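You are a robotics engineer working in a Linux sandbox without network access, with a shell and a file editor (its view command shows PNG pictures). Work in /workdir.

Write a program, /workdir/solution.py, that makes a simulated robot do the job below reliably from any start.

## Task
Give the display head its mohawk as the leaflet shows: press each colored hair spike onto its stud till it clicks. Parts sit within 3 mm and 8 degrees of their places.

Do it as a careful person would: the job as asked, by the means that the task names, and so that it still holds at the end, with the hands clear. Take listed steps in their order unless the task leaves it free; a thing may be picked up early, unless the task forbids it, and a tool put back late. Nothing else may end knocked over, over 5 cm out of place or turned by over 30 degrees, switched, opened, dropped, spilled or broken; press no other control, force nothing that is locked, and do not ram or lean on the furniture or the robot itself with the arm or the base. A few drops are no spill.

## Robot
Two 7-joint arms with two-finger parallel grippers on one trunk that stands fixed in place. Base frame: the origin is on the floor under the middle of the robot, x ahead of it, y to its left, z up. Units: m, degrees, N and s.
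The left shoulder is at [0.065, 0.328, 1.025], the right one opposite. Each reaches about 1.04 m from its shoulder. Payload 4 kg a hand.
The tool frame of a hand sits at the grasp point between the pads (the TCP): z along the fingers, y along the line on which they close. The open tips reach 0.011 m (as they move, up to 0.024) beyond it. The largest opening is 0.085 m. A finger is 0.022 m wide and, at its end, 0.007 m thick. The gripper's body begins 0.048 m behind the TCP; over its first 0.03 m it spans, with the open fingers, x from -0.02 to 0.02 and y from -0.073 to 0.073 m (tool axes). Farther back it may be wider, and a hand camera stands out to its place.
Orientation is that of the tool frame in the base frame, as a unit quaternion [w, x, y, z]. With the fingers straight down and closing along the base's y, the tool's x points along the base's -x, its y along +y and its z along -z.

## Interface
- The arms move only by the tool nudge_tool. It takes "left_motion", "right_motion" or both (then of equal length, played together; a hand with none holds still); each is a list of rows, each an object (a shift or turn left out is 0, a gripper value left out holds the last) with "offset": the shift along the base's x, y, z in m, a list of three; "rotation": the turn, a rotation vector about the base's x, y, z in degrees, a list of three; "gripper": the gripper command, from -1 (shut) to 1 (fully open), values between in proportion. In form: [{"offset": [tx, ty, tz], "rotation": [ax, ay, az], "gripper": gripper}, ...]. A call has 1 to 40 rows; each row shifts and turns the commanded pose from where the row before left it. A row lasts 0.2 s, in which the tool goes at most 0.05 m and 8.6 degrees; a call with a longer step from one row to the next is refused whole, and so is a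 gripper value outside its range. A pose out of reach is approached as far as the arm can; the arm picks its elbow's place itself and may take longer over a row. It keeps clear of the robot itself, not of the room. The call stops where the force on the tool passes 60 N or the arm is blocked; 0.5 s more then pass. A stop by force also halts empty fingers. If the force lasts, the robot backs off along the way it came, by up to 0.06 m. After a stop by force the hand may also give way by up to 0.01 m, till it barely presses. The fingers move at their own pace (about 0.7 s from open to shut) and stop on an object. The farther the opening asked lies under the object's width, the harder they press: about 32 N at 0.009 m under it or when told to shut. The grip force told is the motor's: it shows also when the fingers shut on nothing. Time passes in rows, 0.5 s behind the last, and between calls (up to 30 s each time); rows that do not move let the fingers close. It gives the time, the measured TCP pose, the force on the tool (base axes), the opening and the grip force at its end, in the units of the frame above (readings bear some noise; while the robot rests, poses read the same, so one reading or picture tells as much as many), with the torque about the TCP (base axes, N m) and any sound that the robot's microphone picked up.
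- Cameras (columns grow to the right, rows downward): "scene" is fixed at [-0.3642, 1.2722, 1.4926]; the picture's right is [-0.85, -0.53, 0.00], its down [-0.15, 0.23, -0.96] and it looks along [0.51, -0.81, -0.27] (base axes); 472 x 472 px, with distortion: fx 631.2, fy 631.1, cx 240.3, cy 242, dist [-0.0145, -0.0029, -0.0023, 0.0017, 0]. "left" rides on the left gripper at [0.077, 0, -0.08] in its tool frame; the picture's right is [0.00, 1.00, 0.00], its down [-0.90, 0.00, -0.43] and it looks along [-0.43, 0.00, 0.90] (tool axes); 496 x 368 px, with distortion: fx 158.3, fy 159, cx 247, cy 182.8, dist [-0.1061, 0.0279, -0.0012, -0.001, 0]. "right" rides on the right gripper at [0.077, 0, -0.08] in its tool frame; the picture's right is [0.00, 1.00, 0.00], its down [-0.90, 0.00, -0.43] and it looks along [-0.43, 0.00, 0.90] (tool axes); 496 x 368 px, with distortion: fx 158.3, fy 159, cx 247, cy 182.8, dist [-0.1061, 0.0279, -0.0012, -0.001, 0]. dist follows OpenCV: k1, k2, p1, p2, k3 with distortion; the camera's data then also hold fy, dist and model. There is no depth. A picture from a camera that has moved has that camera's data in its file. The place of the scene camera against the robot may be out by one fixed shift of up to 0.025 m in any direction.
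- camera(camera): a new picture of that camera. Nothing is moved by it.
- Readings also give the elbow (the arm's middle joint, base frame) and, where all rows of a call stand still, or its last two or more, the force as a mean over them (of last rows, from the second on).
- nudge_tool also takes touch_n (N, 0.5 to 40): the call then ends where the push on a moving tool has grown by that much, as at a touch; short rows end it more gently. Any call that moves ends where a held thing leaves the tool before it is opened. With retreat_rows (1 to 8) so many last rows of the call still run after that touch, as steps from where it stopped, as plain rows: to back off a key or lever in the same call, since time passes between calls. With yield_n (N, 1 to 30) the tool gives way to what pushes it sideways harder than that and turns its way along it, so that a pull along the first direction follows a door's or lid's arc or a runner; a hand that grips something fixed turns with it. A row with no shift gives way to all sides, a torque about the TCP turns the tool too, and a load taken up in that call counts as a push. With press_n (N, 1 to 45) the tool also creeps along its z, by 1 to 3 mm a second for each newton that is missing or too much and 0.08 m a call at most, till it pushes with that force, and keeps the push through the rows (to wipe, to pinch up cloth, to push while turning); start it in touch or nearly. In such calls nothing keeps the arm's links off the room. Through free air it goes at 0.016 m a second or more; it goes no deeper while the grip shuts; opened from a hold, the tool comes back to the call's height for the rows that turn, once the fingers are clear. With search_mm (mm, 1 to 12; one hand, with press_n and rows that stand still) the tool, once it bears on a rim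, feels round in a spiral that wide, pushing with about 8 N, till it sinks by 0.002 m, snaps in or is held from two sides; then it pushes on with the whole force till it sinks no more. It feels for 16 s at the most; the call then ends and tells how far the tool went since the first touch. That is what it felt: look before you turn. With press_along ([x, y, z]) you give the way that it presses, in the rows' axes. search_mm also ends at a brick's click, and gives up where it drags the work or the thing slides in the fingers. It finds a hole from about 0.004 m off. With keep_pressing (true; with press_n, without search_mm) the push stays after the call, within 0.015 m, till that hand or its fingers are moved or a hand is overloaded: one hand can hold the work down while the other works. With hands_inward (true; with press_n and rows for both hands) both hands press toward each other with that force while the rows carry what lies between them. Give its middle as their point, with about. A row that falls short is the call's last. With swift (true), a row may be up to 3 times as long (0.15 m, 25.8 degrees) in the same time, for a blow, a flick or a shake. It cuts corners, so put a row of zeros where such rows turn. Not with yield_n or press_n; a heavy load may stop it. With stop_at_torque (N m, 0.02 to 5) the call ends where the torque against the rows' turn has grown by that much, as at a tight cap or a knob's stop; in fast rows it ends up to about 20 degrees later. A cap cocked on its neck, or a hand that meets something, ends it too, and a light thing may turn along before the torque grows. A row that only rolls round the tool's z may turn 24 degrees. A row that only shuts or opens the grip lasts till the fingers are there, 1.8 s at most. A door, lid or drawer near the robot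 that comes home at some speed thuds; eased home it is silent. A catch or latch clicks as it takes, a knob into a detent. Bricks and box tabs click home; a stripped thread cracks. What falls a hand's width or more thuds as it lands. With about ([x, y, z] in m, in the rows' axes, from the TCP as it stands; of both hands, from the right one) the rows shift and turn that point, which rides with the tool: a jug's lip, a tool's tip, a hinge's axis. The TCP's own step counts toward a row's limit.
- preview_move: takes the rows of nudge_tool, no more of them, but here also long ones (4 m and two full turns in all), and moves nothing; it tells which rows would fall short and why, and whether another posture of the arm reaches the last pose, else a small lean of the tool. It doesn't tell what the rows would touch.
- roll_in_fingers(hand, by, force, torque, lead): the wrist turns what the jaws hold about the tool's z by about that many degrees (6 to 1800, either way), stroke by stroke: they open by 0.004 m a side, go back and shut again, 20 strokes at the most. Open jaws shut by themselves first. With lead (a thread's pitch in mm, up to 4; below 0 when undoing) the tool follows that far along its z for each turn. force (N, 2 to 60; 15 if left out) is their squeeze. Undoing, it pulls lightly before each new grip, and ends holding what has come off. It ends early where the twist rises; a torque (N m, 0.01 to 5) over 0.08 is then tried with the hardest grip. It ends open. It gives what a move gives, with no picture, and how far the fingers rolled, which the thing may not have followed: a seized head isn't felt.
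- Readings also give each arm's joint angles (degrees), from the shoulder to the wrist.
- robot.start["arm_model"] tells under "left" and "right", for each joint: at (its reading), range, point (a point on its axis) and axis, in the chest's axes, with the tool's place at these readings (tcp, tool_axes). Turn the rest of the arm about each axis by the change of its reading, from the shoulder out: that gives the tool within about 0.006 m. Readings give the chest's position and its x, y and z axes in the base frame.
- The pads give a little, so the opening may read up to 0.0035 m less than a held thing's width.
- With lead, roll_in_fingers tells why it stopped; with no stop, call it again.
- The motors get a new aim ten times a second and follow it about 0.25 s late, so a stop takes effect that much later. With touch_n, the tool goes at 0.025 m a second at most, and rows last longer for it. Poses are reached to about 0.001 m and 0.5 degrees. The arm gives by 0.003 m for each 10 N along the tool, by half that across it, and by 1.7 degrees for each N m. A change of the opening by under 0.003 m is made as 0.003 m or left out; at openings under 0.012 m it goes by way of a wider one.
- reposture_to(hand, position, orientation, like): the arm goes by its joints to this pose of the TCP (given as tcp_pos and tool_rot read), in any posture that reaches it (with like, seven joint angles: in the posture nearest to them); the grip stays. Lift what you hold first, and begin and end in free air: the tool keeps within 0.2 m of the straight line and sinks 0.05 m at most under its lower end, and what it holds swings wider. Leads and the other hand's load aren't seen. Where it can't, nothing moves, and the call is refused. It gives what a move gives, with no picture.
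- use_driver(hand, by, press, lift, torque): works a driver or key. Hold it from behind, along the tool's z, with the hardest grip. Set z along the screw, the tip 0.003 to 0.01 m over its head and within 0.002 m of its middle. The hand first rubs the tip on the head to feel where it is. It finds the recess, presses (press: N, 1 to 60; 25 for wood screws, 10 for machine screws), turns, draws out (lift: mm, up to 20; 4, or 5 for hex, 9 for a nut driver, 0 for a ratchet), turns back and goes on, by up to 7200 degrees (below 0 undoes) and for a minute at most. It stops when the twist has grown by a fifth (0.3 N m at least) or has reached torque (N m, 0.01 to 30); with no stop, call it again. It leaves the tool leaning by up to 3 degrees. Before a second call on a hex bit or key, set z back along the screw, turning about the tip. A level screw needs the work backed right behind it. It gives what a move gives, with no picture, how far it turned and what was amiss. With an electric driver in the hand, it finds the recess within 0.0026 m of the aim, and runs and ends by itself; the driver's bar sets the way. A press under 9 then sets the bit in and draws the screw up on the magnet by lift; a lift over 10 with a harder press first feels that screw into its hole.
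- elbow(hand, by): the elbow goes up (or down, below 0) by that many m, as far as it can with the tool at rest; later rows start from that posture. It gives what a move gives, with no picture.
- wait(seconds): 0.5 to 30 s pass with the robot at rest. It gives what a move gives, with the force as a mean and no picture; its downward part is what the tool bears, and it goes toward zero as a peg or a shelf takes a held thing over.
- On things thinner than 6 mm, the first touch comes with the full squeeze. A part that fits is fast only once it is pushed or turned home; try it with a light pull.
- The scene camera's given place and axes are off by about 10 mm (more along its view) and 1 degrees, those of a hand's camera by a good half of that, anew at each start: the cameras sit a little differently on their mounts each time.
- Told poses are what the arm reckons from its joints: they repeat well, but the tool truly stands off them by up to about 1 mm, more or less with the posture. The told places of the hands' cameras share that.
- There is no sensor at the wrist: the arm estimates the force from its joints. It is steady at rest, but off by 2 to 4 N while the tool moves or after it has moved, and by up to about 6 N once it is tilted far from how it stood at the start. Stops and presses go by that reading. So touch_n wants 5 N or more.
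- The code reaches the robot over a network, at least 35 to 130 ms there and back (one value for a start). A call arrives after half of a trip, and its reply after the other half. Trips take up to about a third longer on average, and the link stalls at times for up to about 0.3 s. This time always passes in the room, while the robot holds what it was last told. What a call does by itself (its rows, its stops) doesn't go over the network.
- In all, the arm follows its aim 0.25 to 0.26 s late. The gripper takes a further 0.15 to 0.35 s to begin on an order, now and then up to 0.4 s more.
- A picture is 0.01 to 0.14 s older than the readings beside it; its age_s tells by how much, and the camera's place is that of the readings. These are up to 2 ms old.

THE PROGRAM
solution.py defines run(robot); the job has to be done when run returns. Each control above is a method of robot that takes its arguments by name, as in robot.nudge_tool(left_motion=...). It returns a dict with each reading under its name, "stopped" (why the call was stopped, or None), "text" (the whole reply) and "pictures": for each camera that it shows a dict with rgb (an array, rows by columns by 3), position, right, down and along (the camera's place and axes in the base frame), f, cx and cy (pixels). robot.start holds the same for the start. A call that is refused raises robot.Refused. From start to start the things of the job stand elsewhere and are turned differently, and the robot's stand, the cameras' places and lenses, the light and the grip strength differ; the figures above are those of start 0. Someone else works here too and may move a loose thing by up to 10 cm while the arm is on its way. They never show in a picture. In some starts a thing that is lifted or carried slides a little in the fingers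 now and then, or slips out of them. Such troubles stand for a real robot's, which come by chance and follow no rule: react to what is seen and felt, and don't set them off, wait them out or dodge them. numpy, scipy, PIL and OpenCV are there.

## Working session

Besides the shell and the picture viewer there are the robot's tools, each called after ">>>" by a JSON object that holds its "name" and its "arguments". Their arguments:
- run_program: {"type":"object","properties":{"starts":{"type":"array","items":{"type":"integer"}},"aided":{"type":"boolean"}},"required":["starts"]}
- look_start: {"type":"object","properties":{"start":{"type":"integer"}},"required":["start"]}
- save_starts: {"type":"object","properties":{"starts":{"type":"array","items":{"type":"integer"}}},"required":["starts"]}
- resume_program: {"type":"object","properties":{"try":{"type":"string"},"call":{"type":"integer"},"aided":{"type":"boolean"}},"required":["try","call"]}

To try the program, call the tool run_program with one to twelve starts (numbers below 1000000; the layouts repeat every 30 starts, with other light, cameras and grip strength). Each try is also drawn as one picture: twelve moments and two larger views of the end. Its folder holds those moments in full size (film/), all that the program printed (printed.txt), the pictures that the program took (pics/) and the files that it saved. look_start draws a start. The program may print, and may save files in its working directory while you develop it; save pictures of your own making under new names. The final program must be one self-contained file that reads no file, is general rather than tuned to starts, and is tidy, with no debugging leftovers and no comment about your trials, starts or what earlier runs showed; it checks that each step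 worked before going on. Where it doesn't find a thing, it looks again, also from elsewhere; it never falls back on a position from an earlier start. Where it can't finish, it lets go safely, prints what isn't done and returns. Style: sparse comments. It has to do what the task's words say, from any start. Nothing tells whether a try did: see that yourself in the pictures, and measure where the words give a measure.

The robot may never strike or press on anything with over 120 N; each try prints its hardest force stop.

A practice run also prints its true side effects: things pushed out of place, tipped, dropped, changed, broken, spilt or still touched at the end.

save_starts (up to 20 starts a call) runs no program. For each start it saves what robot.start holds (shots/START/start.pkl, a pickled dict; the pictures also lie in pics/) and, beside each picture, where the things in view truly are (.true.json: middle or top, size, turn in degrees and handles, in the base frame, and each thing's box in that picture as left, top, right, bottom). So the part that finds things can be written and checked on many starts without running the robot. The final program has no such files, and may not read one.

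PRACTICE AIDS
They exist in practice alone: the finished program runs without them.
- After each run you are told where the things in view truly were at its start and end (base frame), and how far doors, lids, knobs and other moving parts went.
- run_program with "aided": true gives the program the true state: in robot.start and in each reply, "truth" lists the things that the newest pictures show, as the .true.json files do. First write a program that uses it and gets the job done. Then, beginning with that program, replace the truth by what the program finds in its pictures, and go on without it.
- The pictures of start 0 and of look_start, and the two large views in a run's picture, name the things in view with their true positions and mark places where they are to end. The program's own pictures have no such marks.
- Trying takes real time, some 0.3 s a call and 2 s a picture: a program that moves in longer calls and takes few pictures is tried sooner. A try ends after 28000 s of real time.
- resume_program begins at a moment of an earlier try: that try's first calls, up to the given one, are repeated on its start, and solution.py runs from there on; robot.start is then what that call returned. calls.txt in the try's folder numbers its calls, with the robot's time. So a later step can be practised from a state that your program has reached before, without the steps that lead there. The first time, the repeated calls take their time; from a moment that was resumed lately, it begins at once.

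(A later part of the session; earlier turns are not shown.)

View /workdir/tmp/a.png

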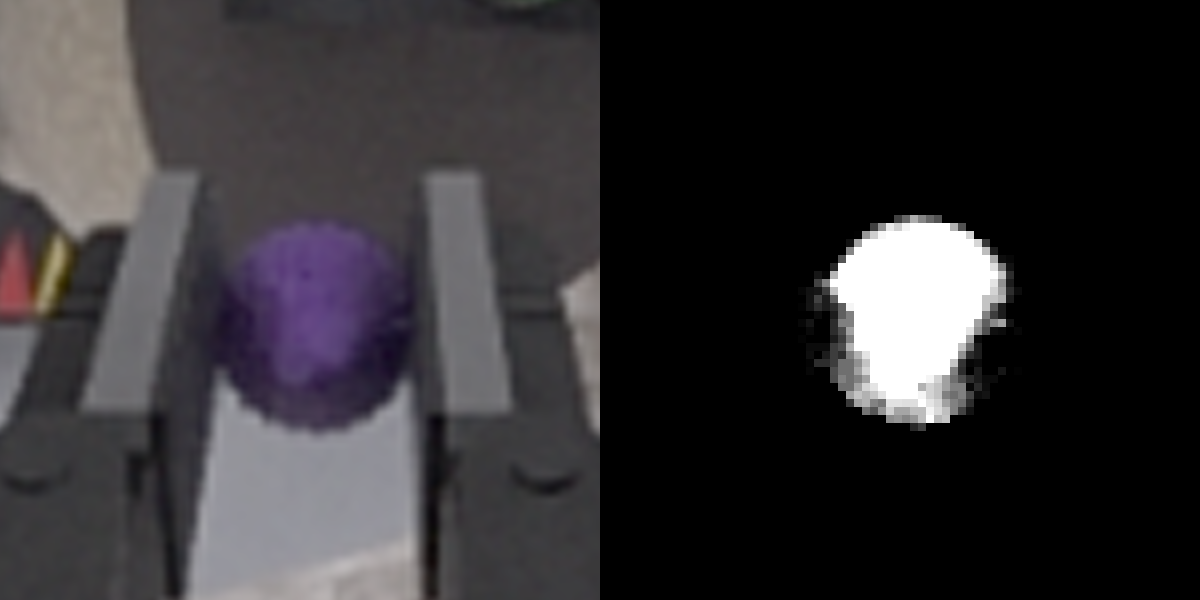

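```bash
cd /workdir; ls -la . parts dev; cat parts/0_top.py parts/1_arm.py parts/2_world.py
```

```text
.:
total 188
drwxr-xr-x 10 agent agent  4096 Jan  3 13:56 .
drwxr-xr-x 22 root  root   4096 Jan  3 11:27 ..
-rw-r--r--  1 agent agent  2624 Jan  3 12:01 ba.py
-rw-r--r--  1 agent agent   831 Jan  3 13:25 dbg.py
drwxr-xr-x  2 agent agent  4096 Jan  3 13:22 dev
-rw-r--r--  1 agent agent  1386 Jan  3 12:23 fithead.py
-rw-r--r--  1 agent agent  1106 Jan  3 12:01 geo.py
-rw-r--r--  1 agent agent   784 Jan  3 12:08 h2.py
-rw-r--r--  1 agent agent  2054 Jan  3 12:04 harness.py
-rw-r--r--  1 agent agent  1302 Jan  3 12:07 iktest.py
-rw-r--r--  1 agent agent  1210 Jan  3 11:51 kin.py
-rw-r--r--  1 agent agent   688 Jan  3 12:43 lg.py
-rw-r--r--  1 agent agent   535 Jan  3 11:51 mont.py
-rw-r--r--  1 agent agent  3402 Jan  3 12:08 p_arm.py
drwxr-xr-x  2 agent agent  4096 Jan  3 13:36 parts
drwxr-xr-x  2 agent agent  4096 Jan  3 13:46 parts_v1
drwxr-xr-x  2 agent agent  4096 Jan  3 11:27 pics
-rw-r--r--  1 agent agent  1014 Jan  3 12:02 rect.py
drwxr-xr-x 21 agent agent  4096 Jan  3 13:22 runs
drwxr-xr-x 35 agent agent  4096 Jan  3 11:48 shots
-rw-r--r--  1 agent agent  2143 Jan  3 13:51 simplan.py
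-rw-r--r--  1 agent agent 29527 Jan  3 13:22 solution.py
drwxr-xr-x  3 agent agent  4096 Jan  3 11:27 start0
-rw-r--r--  1 agent agent   529 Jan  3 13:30 t1.py
-rw-r--r--  1 agent agent  2109 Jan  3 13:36 t10.py
-rw-r--r--  1 agent agent   537 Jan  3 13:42 t11.py
-rw-r--r--  1 agent agent   950 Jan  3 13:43 t12.py
-rw-r--r--  1 agent agent  1751 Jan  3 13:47 t13.py
-rw-r--r--  1 agent agent   369 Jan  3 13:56 t14.py
-rw-r--r--  1 agent agent   781 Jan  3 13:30 t2.py
-rw-r--r--  1 agent agent  1123 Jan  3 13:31 t3.py
-rw-r--r--  1 agent agent   490 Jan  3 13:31 t4.py
-rw-r--r--  1 agent agent   977 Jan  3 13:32 t5.py
-rw-r--r--  1 agent agent  1215 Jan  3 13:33 t6.py
-rw-r--r--  1 agent agent   369 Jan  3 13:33 t7.py
-rw-r--r--  1 agent agent  1725 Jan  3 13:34 t8.py
-rw-r--r--  1 agent agent  1811 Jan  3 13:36 t9.py
-rw-r--r--  1 agent agent   848 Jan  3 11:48 tab.py
drwxr-xr-x  2 agent agent  4096 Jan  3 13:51 tmp
-rw-r--r--  1 agent agent  1597 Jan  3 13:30 vis.py

dev:
total 28
drwxr-xr-x  2 agent agent 4096 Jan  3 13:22 .
drwxr-xr-x 10 agent agent 4096 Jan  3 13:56 ..
-rw-r--r--  1 agent agent 2189 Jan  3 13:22 9_log.py
-rw-r--r--  1 agent agent 6943 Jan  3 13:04 job_aided.py
-rw-r--r--  1 agent agent 1556 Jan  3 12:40 survey_test.py
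-rw-r--r--  1 agent agent 1052 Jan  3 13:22 t.py

parts:
total 68
drwxr-xr-x  2 agent agent  4096 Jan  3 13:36 .
drwxr-xr-x 10 agent agent  4096 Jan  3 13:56 ..
-rw-r--r--  1 agent agent  2673 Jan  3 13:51 0_top.py
-rw-r--r--  1 agent agent  4418 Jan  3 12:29 1_arm.py
-rw-r--r--  1 agent agent  6644 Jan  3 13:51 2_world.py
-rw-r--r--  1 agent agent 14784 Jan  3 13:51 3_plan.py
-rw-r--r--  1 agent agent  3390 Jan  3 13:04 4_bot.py
-rw-r--r--  1 agent agent  6172 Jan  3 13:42 5_eye.py
-rw-r--r--  1 agent agent 10745 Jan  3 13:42 6_find.py
"""Press the seven hair spikes onto the display head's studs, in the steps of the leaflet."""
import collections
import functools
import itertools

import cv2
import numpy as np
from scipy import ndimage, optimize
from scipy.sparse import csgraph
from scipy.spatial import ConvexHull, distance
from scipy.spatial.transform import Rotation as Rot

UP = np.array([0.0, 0.0, 1.0])
SIDE = {"left": 1, "right": -1}
OTHER = {"left": "right", "right": "left"}
CAMERA = np.array([0.077, 0.0, -0.08])
NOTHING = np.zeros((0, 4))

# The leaflet: the colours from brow to nape, and its two steps with spikes.
COLOURS = ("purple", "green", "red", "yellow", "blue", "pink", "orange")
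STEPS = (COLOURS[:3], COLOURS[3:])
LENGTH = dict(zip(COLOURS, (0.070, 0.082, 0.092, 0.096, 0.092, 0.082, 0.070)))
COLLAR = 0.010
HUE = dict(zip(COLOURS, (268, 124, 358, 50, 223, 331, 23)))
SATURATION = dict(zip(COLOURS, (0.68, 0.64, 0.80, 0.86, 0.76, 0.60, 0.85)))

# The head's frame: origin under its middle, x away from the colour key, y to the brow.
TABLE = 0.74
PLINTH = np.array([0.075, 0.100, 0.0163])
SKULL = np.array([0.074, 0.090, 0.090])
SKULL_Z = 0.1283
SEAT_RADIUS = 0.0945
STUD_PITCH = np.radians(17)
KEY_BASE, KEY_TIP, KEY_PITCH = -0.0712, -0.0482, 0.016


def unit(v):
    v = np.asarray(v, float)
    return v / np.maximum(np.linalg.norm(v, axis=-1, keepdims=True), 1e-12)


def norm(v):
    return np.linalg.norm(v, axis=-1)


def spike_radius(colour, height):
    part = (np.asarray(height) - COLLAR) / (LENGTH[colour] - COLLAR)
    return np.interp(part, [0, 0.12, 0.25, 0.37, 0.49, 0.61, 0.73, 0.85, 1],
                     [0.0116, 0.0117, 0.0114, 0.0108, 0.0099, 0.0085, 0.0066, 0.0044, 0.0015])


def tool_frame(axis, back, lean):
    """The tool leaning from axis towards back by lean degrees, closing across both, camera on top."""
    back = unit(back - axis * np.sum(back * axis, -1, keepdims=True))
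    c, s = np.cos(np.radians(lean))[..., None], np.sin(np.radians(lean))[..., None]
    x, z = s * axis - c * back, -c * axis - s * back
    return np.stack([x, np.cross(z, x), z], -1)


def grip_pose(grasp, foot, axis, back):
    """A grasp is the tool's lean, the height at which it crosses the spike, and the TCP's way to there."""
    lean, height, ahead = np.transpose(grasp)
    R = tool_frame(axis, back, lean)
    return foot + height[..., None] * axis - ahead[..., None] * R[..., 2], R


def held_pose(grasp):
    """Foot and axis of a spike in the tool frame."""
    lean, height, ahead = np.transpose(grasp)
    axis = np.stack([np.sin(np.radians(lean)), 0 * lean, -np.cos(np.radians(lean))], -1)
    return ahead[..., None] * UP - height[..., None] * axis, axis
def turn(axis, angle):
    cross = np.cross(np.eye(3), axis)
    angle = np.asarray(angle)[..., None, None]
    return np.eye(3) + np.sin(angle) * cross + (1 - np.cos(angle)) * (cross @ cross)


def dislike(gap, scale):
    return np.where(gap > 0, np.exp(-np.abs(gap) / scale), np.inf)


def zyz(R, sign):
    return np.stack([np.arctan2(sign * R[:, 1, 2], sign * R[:, 0, 2]),
                     sign * np.arccos(np.clip(R[:, 2, 2], -1, 1)),
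                     np.arctan2(sign * R[:, 2, 1], -sign * R[:, 2, 0])], 1)


class Arm:
    """Kinematics of one arm, for many postures at once."""

    def __init__(self, start, hand):
        model = start["arm_model"][hand]
        chest, origin = np.array(start["chest axes"]).T, np.array(start["chest position"])
        self.limits = np.radians(model["range"])
        self.points = np.array(model["point"]) @ chest.T + origin
        self.axes = unit(np.array(model["axis"]) @ chest.T)
        self.tcp = chest @ model["tcp"] + origin
        self.rot = Rot.from_matrix(chest @ np.array(model["tool_axes"]).T).as_matrix()
        upright = self.forward(-np.radians(model["at"])[None])
        self.tcp, self.rot, self.points, self.axes = (a[0] for a in upright)
        z = self.points[:, 2]
        self.shoulder = np.r_[self.points[0, :2], z[1]]
        self.upper, self.fore, self.hand = z[3] - z[1], z[5] - z[3], self.tcp[2] - z[5]
        self.signs = np.sign(self.axes.sum(1))

    def forward(self, q):
        R, t = np.tile(np.eye(3), (len(q), 1, 1)), np.zeros((len(q), 3))
        points, axes = [], []
        for point, axis, angle in zip(self.points, self.axes, q.T):
            points.append(R @ point + t)
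            axes.append(R @ axis)
            R = R @ turn(axis, angle)
            t = points[-1] - R @ point
        return R @ self.tcp + t, R @ self.rot, np.stack(points, 1), np.stack(axes, 1)

    def track(self, q, p, R, steps=3):
        """The postures next to q that reach the poses, and how far they miss."""
        for step in range(steps + 1):
            p0, R0, points, axes = self.forward(q)
            miss = np.c_[p - p0, Rot.from_matrix(R @ R0.transpose(0, 2, 1)).as_rotvec()]
            if step < steps:
                J = np.concatenate([np.cross(axes, p0[:, None] - points), axes], 2)
                gain = np.linalg.solve(J.transpose(0, 2, 1) @ J + 1e-5 * np.eye(6), miss[..., None])
                q = q + np.clip((J @ gain)[..., 0], -0.3, 0.3)
        return q, norm(miss)

    def inverse(self, p, R, swivel, wrist):
        """Postures with the elbow swung from straight up by swivel and the wrist bent to one side."""
        line = p - self.hand * R[:, :, 2] - self.shoulder
        d = norm(line)
        n = unit(line)
        above = unit(UP - n * n[:, 2:])
        out = np.cos(swivel)[:, None] * above + np.sin(swivel)[:, None] * np.cross(n, above)
        cos = np.clip((d * d + self.upper ** 2 - self.fore ** 2) / (2 * d * self.upper), -1, 1)
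        upper = cos[:, None] * n + np.sqrt(1 - cos * cos)[:, None] * out
        hinge = np.cross(out, n)
        bend = np.arccos(np.clip((d * d - self.upper ** 2 - self.fore ** 2) / (2 * self.upper * self.fore), -1, 1))
        frame = np.stack([np.cross(hinge, upper), hinge, upper], 2)
        rest = (frame @ turn([0, 1, 0], bend)).transpose(0, 2, 1) @ R @ self.rot.T
        shoulder = np.where(upper[:, 0] > -0.5 * np.abs(upper[:, 1]), 1, -1)
        q = np.c_[zyz(frame, shoulder), bend, zyz(rest, wrist)] * self.signs
        return self.track(q, p, R)

    def postures(self, p, R):
        """Many postures for each pose: which pose, the joint angles and how awkward they are."""
        stretch = norm(p - self.hand * R[:, :, 2] - self.shoulder) / (self.upper + self.fore)
        which, swivel, wrist = (a.ravel() for a in np.meshgrid(
            np.flatnonzero((stretch > 0.3) & (stretch < 1)), np.radians(np.arange(-75, 76, 25)), [1, -1]))
        q, miss = self.inverse(p[which], R[which], swivel, wrist)
        cost = 0.2 * swivel ** 2 + self.strain(q)
        good = (miss < 1e-3) & np.isfinite(cost)
        return which[good], q[good], cost[good]

    def margin(self, q):
        return np.minimum(q - self.limits[:, 0], self.limits[:, 1] - q).min(1)

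    def strain(self, q):
        straight = np.exp(-np.abs(q[:, 3]) / 0.3) * 2 + np.exp(-np.abs(q[:, 5]) / 0.25) * 0.5
        return straight + dislike(self.margin(q) - 0.06, 0.15)


def hand_balls(opening):
    """The gripper, its camera and the wrist as balls (x, y, z, radius) in the tool frame."""
    y = 500 * opening
    tip = np.sqrt(57.5 ** 2 - (y - 5.5) ** 2) - 33
    half = [(x, y + 3.5, tip - z, 4.5) for x in (-7.5, 0, 7.5) for z in (3.5, 11, 18, 26, 34)]
    half += [(x, y + 9, tip - z, 4.5) for x in (-3, 3) for z in (10, 17, 24, 31)]
    half += [(-7, y + 7, tip - 43, 10), (7, y + 7, tip - 43, 10), (0, y + 20, tip - 46, 12)]
    for t in (0.25, 0.5, 0.75):
        half += [(x, y + 7 + t * (6 - y), tip - 44 - t * (33 + tip), 11) for x in (-11, 11)]
    for t in (0.1, 0.4, 0.7, 1):
        half.append((0, y + 26 + t * (32 - 0.9 * y), tip - 50 - 42 * t, 13))
    half += [(0, 16, -70, 25), (0, 38, -82, 17), (-42, 8, -97, 23), (-42, 8, -115, 23), (52, 28, -152, 29)]
    middle = [(0, 0, z, r) for z, r in ((-105, 45), (-135, 45), (-170, 46), (-205, 46), (-240, 48),
                                        (-275, 54), (-310, 62))]
    middle += [(83, 0, -100, 29), (52, 0, -112, 19), (52, 0, -152, 29)]
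    return np.array(half + [(x, -y, z, r) for x, y, z, r in half] + middle) / 1000


def spike_balls(colour, foot, axis):
    heights = np.linspace(0.008, LENGTH[colour] - 0.002, 9)
    return np.c_[foot + heights[:, None] * axis, spike_radius(colour, heights) + 0.001]


def carry(balls, p, R):
    return p[:, None] + balls[:, :3] @ R.transpose(0, 2, 1)


def link_balls(points):
    """Forearm and upper arm, from the joints' points."""
    t = np.array([0.25, 0.5, 0.75, 1.0])[:, None]
    wrist, elbow, shoulder = points[:, 5:6], points[:, 3:4], points[:, 1:2]
    return np.concatenate([wrist + t * (elbow - wrist), elbow + t[:3] * (shoulder - elbow)], 1), np.full(7, 0.06)


def box_distance(X, middle, half):
    d = np.abs(X - middle) - half
    return norm(np.maximum(d, 0)) + np.minimum(d.max(-1), 0)


def spike_distance(X, colour, foot, axis):
    height = (X - foot) @ axis
    inside = np.clip(height, 0, LENGTH[colour])
    aside = norm(X - foot - height[..., None] * axis) - spike_radius(colour, inside)
    return np.where(height == inside, aside, np.hypot(np.maximum(aside, 0), height - inside))


def trunk_distance(X):
    mirrored = np.stack([X[..., 0], np.abs(X[..., 1]), X[..., 2]], -1)
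    return np.min([box_distance(X, [-0.07, 0, 1.1], [0.04, 0.04, 0.5]),
                   box_distance(X, [-0.02, 0, 1.51], [0.08, 0.12, 0.08]),
                   box_distance(X, [0.05, 0, 0.70], [0.14, 0.49, 0.06]),
                   box_distance(mirrored, [0.06, 0.33, 0.85], [0.03, 0.03, 0.12]) - 0.03], 0)


class Head:
    def __init__(self, pose):
        self.pose = np.array(pose, float)
        self.origin, self.rot = self.pose[:3], turn(UP, self.pose[3])

    def place(self, X):
        return self.origin + np.asarray(X) @ self.rot.T

    def local(self, X):
        return (X - self.origin) @ self.rot

    def seat(self, colour):
        angle = (3 - COLOURS.index(colour)) * STUD_PITCH
        axis = self.rot @ [0, np.sin(angle), np.cos(angle)]
        return self.origin + SKULL_Z * UP + SEAT_RADIUS * axis, axis

    def corners(self):
        return self.place([PLINTH * (x, y, 0) for x in (1, -1) for y in (1, -1)])

    def balls(self):
        angles = np.radians(np.arange(0, 360, 45))
        skull = [(0, 0.017 * np.cos(a), SKULL_Z + 0.017 * np.sin(a), 0.077) for a in angles]
        balls = np.array(skull + [(0, y, 0.03, 0.04) for y in (-0.006, 0.006)])
        return np.c_[self.place(balls[:, :3]), balls[:, 3]]

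    def distance(self, X):
        X = self.local(X)
        size = SKULL + 0.004
        d = X - SKULL_Z * UP
        r = np.maximum(norm(d / size), 1e-6)
        skull = r * (r - 1) / np.maximum(norm(d / size ** 2), 1e-6)
        return np.minimum(skull, box_distance(X, PLINTH[2] / 2 * UP, PLINTH * [1, 1, 0.5]))


class Clutter:
    """Distance to whatever else may stand on the table, from a map of heights."""
    CORNER, CELL, SHAPE = np.array([0.2, -0.9, TABLE]), 0.01, (110, 180, 60)

    def __init__(self, heights):
        filled = np.arange(self.SHAPE[2]) * self.CELL < heights[..., None]
        filled[-1, :, 0] = True
        self.field = (ndimage.distance_transform_edt(~filled) - ndimage.distance_transform_edt(filled)) * self.CELL

    @classmethod
    def cells(cls):
        return cls.CORNER + np.stack([*np.indices(cls.SHAPE[:2]), np.zeros(cls.SHAPE[:2])], -1) * cls.CELL

    def distance(self, X):
        index = np.moveaxis((X - self.CORNER) / self.CELL, -1, 0)
        return ndimage.map_coordinates(self.field, index, order=1, mode="nearest") - self.CELL / 2


def outside(points, X):
    """How far X lies outside the points' convex outline on the table."""
    sides = ConvexHull(points[:, :2]).equations
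    return (X[..., :2] @ sides[:, :2].T + sides[:, 2]).max(-1)


class World:
    """What is known of the table. Until the head is found, all over it is taken as filled."""

    def __init__(self):
        self.head = None
        self.loose = {}
        self.placed = set()
        self.workspace = np.zeros((0, 3))
        self.clutter = Clutter(np.where(Clutter.cells()[..., 0] > 0.4, 0.27, 0))

    def spikes(self):
        return {**self.loose, **{colour: self.head.seat(colour) for colour in self.placed}}

    def balls(self, without=None):
        return np.concatenate([NOTHING] + [spike_balls(colour, *pose) for colour, pose in self.spikes().items()
                                           if colour != without])

    def fixed_distance(self, X):
        d = np.minimum(X[..., 2] - TABLE, self.clutter.distance(X))
        return np.minimum(d, self.head.distance(X)) if self.head else d

    def distance(self, X):
        return np.min([self.fixed_distance(X)] + [spike_distance(X, colour, *pose)
                                                  for colour, pose in self.spikes().items()], 0)

    def fence(self, sights, floor=0.0):
        """Take the room as filled at the sighted points, and from a little beyond the job's parts on."""
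        cells = Clutter.cells()
        margins = np.array([(x, side * y, 0) for x, y in ((0.025, 0.09), (-0.5, 0.45)) for side in (1, -1)])
        beyond = outside((self.workspace[:, None] + margins @ self.head.rot.T).reshape(-1, 3), cells)
        for colour, pose in self.loose.items():
            beyond = np.minimum(beyond, spike_distance(cells, colour, *pose) - 0.04)
        heights = np.clip(2 * beyond, floor * (cells[..., 0] > 0.4), 0.28)
        for point in sights:
            near = norm(cells[..., :2] - point[:2]) < 0.015
            heights[near] = np.maximum(heights[near], point[2] - TABLE)
        self.clutter = Clutter(heights)
```

```bash
cd /workdir; cat parts/3_plan.py parts/4_bot.py
```

```text
def grasp_set(leans, heights, aheads):
    return np.array(list(itertools.product(leans, heights, aheads)))


PRESSING = grasp_set((25, 35, 45, 55, 65), (0.030, 0.038, 0.046), [0.012])
STANDING = grasp_set((-35, -20, 0, 15, 30, 45, 60, 72), (0.032, 0.048), [0.016])
LYING = grasp_set((58, 66, 74, 80, 94, 110, 125), (0.026, 0.036), (0.020, 0.0225))
HOVER, GAP, RETREAT, SPRING = 0.11, 0.015, 0.085, 0.035

Way = collections.namedtuple("Way", "hand grasp back q opening lift place")


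def upright(axis):
    return axis[2] > 0.9


def fit_for_pressing(grasp):
    return ((grasp > [18, 0.02, 0.002]) & (grasp < [70, 0.054, 0.018])).all()


def grasp_cost(grasps):
    lean, height, ahead = grasps.T
    return np.minimum(((lean - 42) / 25) ** 2 * 0.5, 1.5) + np.abs(height - 0.03) * 30 + (ahead > 0.021)


def standoff(head, axis):
    return 0.04 * axis - 0.06 * head.rot[:, 0]


class Ways:
    """Every grasp, side and posture in which a hand can visit a spike's place on the table, or its seat.

    In a tight place the hand opens less and comes along its fingers.
    """

    def __init__(self, planner, hand, colour, grasps, place=None, tight=False):
        world, arm = planner.world, planner.arms[hand]
        self.hand, self.grasps, self.place = hand, grasps, place
        foot, axis = place or world.head.seat(colour)
        first = UP if abs(axis[2]) < 0.5 else world.head.rot[:, 0]
        backs = turn(axis, np.radians(np.arange(0, 360, 10))) @ first
        grasp, back = np.indices((len(grasps), len(backs))).reshape(2, -1)
        p, R = grip_pose(grasps[grasp], foot, axis, backs[back])
        lift = HOVER * unit(0.3 * UP - tight * R[:, :, 2])
        if place:
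            path = np.array([p + part * lift for part in (1, 0.7, 0.45, 0.2, 0)])
            stops, self.opening, self.scale = path[::2], 0.031 if tight else 0.040, 0.008
        else:
            entry, over, out = p + standoff(world.head, axis), p + GAP * axis, p - RETREAT * R[:, :, 2]
            path = [entry, (entry + 2 * over) / 3, over, p, 0.8 * p + 0.2 * out, (p + out) / 2, out]
            stops, self.opening, self.scale = [entry, over, p - SPRING * axis, out], 0.028, 0.003
        balls = hand_balls(self.opening)
        radius = np.tile(balls[:, 3] + (balls[:, 2] < -0.03) * (0.002 if tight else 0.008), len(path))
        X = np.concatenate([carry(balls, stop, R) for stop in path], 1)
        room = dislike((world.fixed_distance(X) - radius).min(1), self.scale) + tight
        palm = balls[balls[:, 2] < -0.045]
        room += dislike(np.array([(spike_distance(palm[:, :3], colour, *held_pose(g)) - palm[:, 3]).min() - 0.004
                                  for g in grasps]), 0.003)[grasp]
        if place:
            spike = spike_balls(colour, foot, axis)
            rising = spike[:, None, None, :3] + np.linspace(0.2, 1, 5)[:, None, None] * lift
            room += dislike((world.head.distance(rising) - spike[:, 3, None, None]).min((0, 1)) + 0.003, 0.003)
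        free = np.flatnonzero(np.isfinite(room))
        others = [other for other in COLOURS if other != colour]
        self.loose_gaps, self.seat_gaps = (
            {other: (spike_distance(X[free], other, *poses[other]) - radius).min(1) for other in others if other in poses}
            for poses in (world.loose, {other: world.head.seat(other) for other in others}))
        self.pose, self.q, cost = arm.postures(stops[0][free], R[free])
        which, q = free[self.pose], self.q
        for stop in stops:
            last, (q, miss) = q, arm.track(q, stop[which], R[which])
            cost += 0.4 * arm.strain(q) + 0.3 * norm(q - last) ** 2 + np.where(miss < 2e-3, 0, np.inf)
            cost += 0.5 * dislike(planner.link_gap(hand, q) - 0.015, 0.02)
        self.grasp, self.back, self.lift = grasp[which], backs[back[which]], lift[which]
        self.base = cost + room[which]

    def cost(self, placed):
        gaps = [gap for other, gap in self.seat_gaps.items() if other in placed]
        gaps += [gap for other, gap in self.loose_gaps.items() if other not in placed]
        return self.base + sum(2 * dislike(gap[self.pose], self.scale) for gap in gaps)

    def least(self, placed):
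        least = np.full(len(self.grasps), np.inf)
        np.minimum.at(least, self.grasp, self.cost(placed))
        return least

    def way(self, i):
        return Way(self.hand, self.grasps[self.grasp[i]], self.back[i], self.q[i], self.opening, self.lift[i], self.place)


def carry_cost(a, b):
    """Between postures, with a load; it is not carried through the straight wrist gladly."""
    return 0.15 * norm(a - b) + 1.5 * (a[..., 5] * b[..., 5] < 0.02)


class Planner:
    def __init__(self, start, world):
        self.world = world
        self.arms = {hand: Arm(start, hand) for hand in SIDE}
        self.parked = {}
        self.random = np.random.default_rng(0)
        for hand, side in SIDE.items():
            _, q, cost = self.arms[hand].postures(np.array([[0.40, 0.56 * side, 1.12]]), tool_frame(UP, [-1, 0, 0], 0)[None])
            self.parked[hand] = q[cost.argmin()]

    def arm_balls(self, hand, q):
        p, R, points, _ = self.arms[hand].forward(q[None])
        balls = hand_balls(0.085)
        balls = balls[balls[:, 3] > 0.012]
        links, radius = link_balls(points)
        return np.r_[carry(balls, p, R)[0], links[0], points[0, 1:2]], np.r_[balls[:, 3] + 0.02, radius, 0.07]

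    def link_gap(self, hand, q):
        X, radius = link_balls(self.arms[hand].forward(q)[2])
        return (np.minimum(self.world.distance(X), trunk_distance(X)) - radius).min(1)

    def gap(self, hand, q, balls, other):
        """The least distance of arm, hand and load to the things, the trunk and the other arm."""
        p, R, points, _ = self.arms[hand].forward(q)
        links, link_radius = link_balls(points)
        X, radius = np.concatenate([carry(balls, p, R), links], 1), np.r_[balls[:, 3], link_radius]
        gap = np.minimum(self.world.distance(X), trunk_distance(X) - 0.02) - radius
        big = radius > 0.012
        centres, sizes = self.arm_balls(OTHER[hand], other)
        to_other = norm(X[:, big, None] - centres) - radius[big, None] - sizes - 0.02
        to_shoulder = norm(X[:, :len(balls)] - self.arms[hand].shoulder) - balls[:, 3] - 0.09
        return np.min([gap.min(1), to_other.min((1, 2)), to_shoulder.min(1)], 0)

    def route(self, hand, start, goal, balls, other, loaded):
        """Postures, a short hop apart, that lead clear of everything from start to goal."""
        arm, random = self.arms[hand], self.random
        nodes = np.array([start, goal])
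        gaps, line = self.gap(hand, nodes, balls, other), arm.forward(nodes)[0]
        need = min(0.02, gaps.min() - 0.004)

        @functools.cache
        def free(i, j):
            between = np.linspace(nodes[i], nodes[j], 4 + int(hop[i, j] / 0.04 + way[i, j] / 0.012))
            return hop[i, j] < 0.9 and self.gap(hand, between, balls, other).min() > need

        for spread in (0.15, 0.3, 0.5, 0.7, 1.0):
            t, wild = random.uniform(size=(400, 1)), spread * random.uniform(size=(400, 1))
            q = start + t * (goal - start) + wild * random.normal(size=(400, 7))
            p = line[0] + t * (line[1] - line[0]) + 0.25 * wild * random.normal(size=(400, 3))
            p[:, 2] += random.uniform(0, 0.12 + 0.2 * spread, 400)
            q[80:] = arm.track(q, p, arm.forward(q)[1], 5)[0][80:]
            q = q[arm.margin(q) > 0.05]
            if loaded and start[5] * goal[5] > 0 and spread < 0.7:
                q = q[q[:, 5] * np.sign(goal[5]) > 0.25]
            gap = self.gap(hand, q, balls, other)
            nodes, gaps = np.r_[nodes, q[gap > need]], np.r_[gaps, gap[gap > need]]
            p = arm.forward(nodes)[0]
            hop, way = distance.cdist(nodes, nodes, "chebyshev"), distance.cdist(p, p)
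            daring = np.maximum(way + 0.05 * hop - 1.5 * (gaps[:, None] + gaps), 0)
            cost = (0.1 + distance.cdist(nodes, nodes) + 8 * way + 30 * daring) * (hop < 0.9)
            for _ in range(60):
                before = csgraph.dijkstra(cost, indices=1, return_predecessors=True)[1]
                if before[0] < 0:
                    break
                path = [0]
                while path[-1] != 1:
                    path.append(before[path[-1]])
                blocked = [(i, j) for i, j in zip(path, path[1:]) if not free(i, j)]
                if not blocked:
                    short = [0]
                    while short[-1] != 1:
                        rest = path[path.index(short[-1]) + 1:]
                        short.append(next(j for j in rest[::-1] if j == rest[0] or (
                            way[short[-1], j] < 0.25 and free(short[-1], j))))
                    return nodes[short[1:]]
                for i, j in blocked:
                    cost[i, j] = cost[j, i] = 0
        return None

    def viewpoint(self, hand, target, view, balls, now):
        """A free posture in which the hand's camera sees the target, above the fingers, from about there."""
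        azimuth, elevation, reach, roll = view
        jitter = self.random.normal(size=(60, 4)) * np.linspace(0, 1, 60)[:, None]
        a, e, r = np.radians([azimuth * SIDE[hand], elevation, roll * SIDE[hand]] + jitter[:, :3] * [25, 15, 35]).T
        along = np.c_[np.cos(a) * np.cos(e), -np.sin(a) * np.cos(e), -np.sin(e)]
        eye = target - along * (reach * np.exp(0.2 * jitter[:, 3:]))
        right = unit(np.cross(along, UP))
        R = np.stack([-np.cross(along, right), right, along], 2) @ turn(UP, r) @ turn([0, 1, 0], np.radians(10))
        which, q, cost = self.arms[hand].postures(eye - R @ CAMERA, R)
        cost += 0.6 * norm(jitter[which]) ** 2 + 0.5 * carry_cost(q, now)
        q, cost = q[cost.argsort()[:200]], np.sort(cost)[:200]
        cost += dislike(self.gap(hand, q, balls, self.parked[OTHER[hand]]) - 0.025, 0.02)
        return q[cost.argmin()] if np.isfinite(cost).any() else None

    def best_pick(self, pairs, now):
        """Of pairs of ways to take a spike and to put it, the cheapest way to take it that has a sequel."""
        best = np.inf, None
        for pick, drop in pairs:
            take = pick.cost(self.world.placed) + grasp_cost(pick.grasps)[pick.grasp] + 0.03 * norm(pick.q - now[pick.hand])
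            put = drop.cost(self.world.placed)
            for grasp in range(len(pick.grasps)):
                i, j = (np.flatnonzero(np.isfinite(cost) & (ways.grasp == grasp)) for ways, cost in ((pick, take), (drop, put)))
                cost = take[i, None] + put[j] + carry_cost(pick.q[i, None], drop.q[j])
                if cost.size and cost.min() < best[0]:
                    best = cost.min(), pick.way(i[cost.min(1).argmin()])
        return best[1]

    def best_drop(self, choices, now):
        costs = [ways.cost(self.world.placed) + carry_cost(now, ways.q) for ways in choices]
        found = [(cost.min(), i) for i, cost in enumerate(costs) if np.isfinite(cost).any()]
        return choices[min(found)[1]].way(costs[min(found)[1]].argmin()) if found else None

    def free_places(self, colour, standing):
        """Roomy places, within the part of the table that the job's parts have stood on."""
        world = self.world
        cells = Clutter.cells()[::2, ::2].reshape(-1, 3)
        cells = cells[outside(world.workspace, cells) < 0.015]
        axes = [UP] if standing else [world.head.rot @ unit([0, side, -0.07]) for side in (1, -1)]
        places = []
        for axis in axes:
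            feet = cells if standing else cells + 0.0104 * UP - 0.035 * axis
            X = feet[:, None] + spike_balls(colour, np.zeros(3), axis)[:, :3]
            room = np.min([world.head.distance(X), world.clutter.distance(X)]
                          + [spike_distance(X, other, *pose) for other, pose in world.spikes().items()], 0).min(1)
            for _ in range(6 // len(axes)):
                best = room.argmax()
                places += [(feet[best], axis)] * bool(room[best] > 0.03)
                room[norm(feet - feet[best]) < 0.07] = 0
        return places

    def relay(self, colour, now):
        """A way to take a spike that cannot go onto the head as it is, and to set it down better."""
        place = self.world.loose[colour]
        grasps = STANDING if upright(place[1]) else LYING
        picks = [Ways(self, hand, colour, grasps, place, tight) for hand in SIDE for tight in (False, True)]
        picks = [pick for pick in picks if np.isfinite(pick.cost(self.world.placed)).any()]
        for standing in (True, upright(place[1])):
            drops = [Ways(self, hand, colour, grasps, spot) for hand in {pick.hand for pick in picks}
                     for spot in self.free_places(colour, standing)]
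            way = self.best_pick([(pick, drop) for pick in picks for drop in drops if pick.hand == drop.hand], now)
            if way:
                return way
        return None

    def next_pick(self, todo, now):
        """Which spike of this step to take next, so that the others can still follow, and how."""
        world = self.world
        seats = {(colour, hand): Ways(self, hand, colour, PRESSING) for colour in todo for hand in SIDE}
        direct = {colour: [(Ways(self, hand, colour, PRESSING, world.loose[colour], tight), seats[colour, hand])
                           for hand in SIDE for tight in (False, True) if upright(world.loose[colour][1])]
                  for colour in todo}

        @functools.cache
        def price(colour, placed):
            costs = [pick.least(placed) + seat.least(placed) + grasp_cost(PRESSING) for pick, seat in direct[colour]]
            return np.min(costs + [np.minimum(seats[colour, hand].least(placed) + 10, 100) for hand in SIDE])

        def total(order):
            return sum(price(colour, frozenset(world.placed.union(order[:i]))) for i, colour in enumerate(order))

        order = min(itertools.permutations(todo), key=total)
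        print('   order', order, [round(float(price(c, frozenset(world.placed.union(order[:i])))), 2) for i, c in enumerate(order)])  # DEV
        for colour in order:
            way = self.best_pick(direct[colour], now) or self.relay(colour, now)
            if way:
                return colour, way
        return None, None

    def seat_way(self, hand, colour, grasp, now):
        return self.best_drop([Ways(self, hand, colour, grasp[None])], now) if fit_for_pressing(grasp) else None

    def rest_way(self, hand, colour, grasp, now):
        for standing in (True, False):
            way = self.best_drop([Ways(self, hand, colour, grasp[None], spot)
                                  for spot in self.free_places(colour, standing)], now)
            if way:
                return way
        return None


class Setback(Exception):
    """Something is not as planned: look again and plan anew."""


class Bot:
    def __init__(self, robot, planner):
        self.robot, self.planner, self.state = robot, planner, robot.start
        self.load = {}

    def q(self, hand):
        return np.radians(self.state[hand + "_joint angles"])

    def pose(self, hand):
        rot = Rot.from_quat(np.roll(self.state[hand + "_tool_rot"], -1))
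        return np.array(self.state[hand + "_tcp_pos"]), rot.as_matrix()

    def width(self, hand):
        return self.state[hand + "_grip_width"]

    def force(self, hand):
        return np.array(self.state.get(hand + "_mean force", self.state[hand + "_ft_force"]))

    def holding(self, hand):
        return 0.014 < self.width(hand) < 0.026

    def balls(self, hand):
        balls = hand_balls(min(self.width(hand), 0.085))
        if hand in self.load:
            colour, grasp = self.load[hand]
            balls = np.r_[balls, spike_balls(colour, *held_pose(grasp))]
        return balls

    def rows(self, hand, rows, **options):
        self.state = self.robot.nudge_tool(**{hand + "_motion": rows}, **options)
        return self.state["stopped"]

    def grip(self, hand, opening):
        self.rows(hand, [{"gripper": opening / 0.0425 - 1}])

    def shift(self, hand, offset, step=0.02, rotation=np.zeros(3), rest=0, **options):
        n = int(np.clip(np.ceil(max(norm(offset) / step, norm(rotation) / 6)), 1, 40 - rest))
        row = {"offset": (offset / n).tolist(), "rotation": (rotation / n).tolist()}
        return self.rows(hand, [row] * n + [{}] * rest, **options)

    def glide(self, hand, p, R, step=0.02, **options):
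        p0, R0 = self.pose(hand)
        return self.shift(hand, p - p0, step, Rot.from_matrix(R @ R0.T).as_rotvec(degrees=True), **options)

    def settle(self, hand, p, R):
        for _ in range(3):
            if norm(self.pose(hand)[0] - p) < 0.0006:
                break
            self.glide(hand, p, R, rest=1)

    def travel(self, hand, goal):
        for _ in range(4):
            route = self.planner.route(hand, self.q(hand), goal, self.balls(hand), self.q(OTHER[hand]))
            if route is None:
                break
            try:
                for q, p, R in zip(route, *self.planner.arms[hand].forward(route)[:2]):
                    self.state = self.robot.reposture_to(
                        hand=hand, position=p.tolist(), like=np.degrees(q).tolist(),
                        orientation=np.roll(Rot.from_matrix(R).as_quat(), 1).tolist())
                    if np.abs(self.q(hand) - q).max() > 0.1 and abs(q[1]) > 0.15: print('   POSTURE OFF', np.degrees(self.q(hand) - q).round(), np.degrees(q).round())  # DEV
                    if hand in self.load and not self.holding(hand):
                        raise Setback("the spike slipped out")
                    if self.state["stopped"]:
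                        raise Setback(self.state["stopped"])
                return
            except self.robot.Refused as refusal:
                print('   REFUSED', refusal, np.degrees(self.q(hand)).round(), np.degrees(q).round())  # DEV
                continue
        raise Setback(f"no free way for the {hand} arm")

    def park(self, hand):
        if np.abs(self.q(hand) - self.planner.parked[hand]).max() > 0.1:
            self.travel(hand, self.planner.parked[hand])
```

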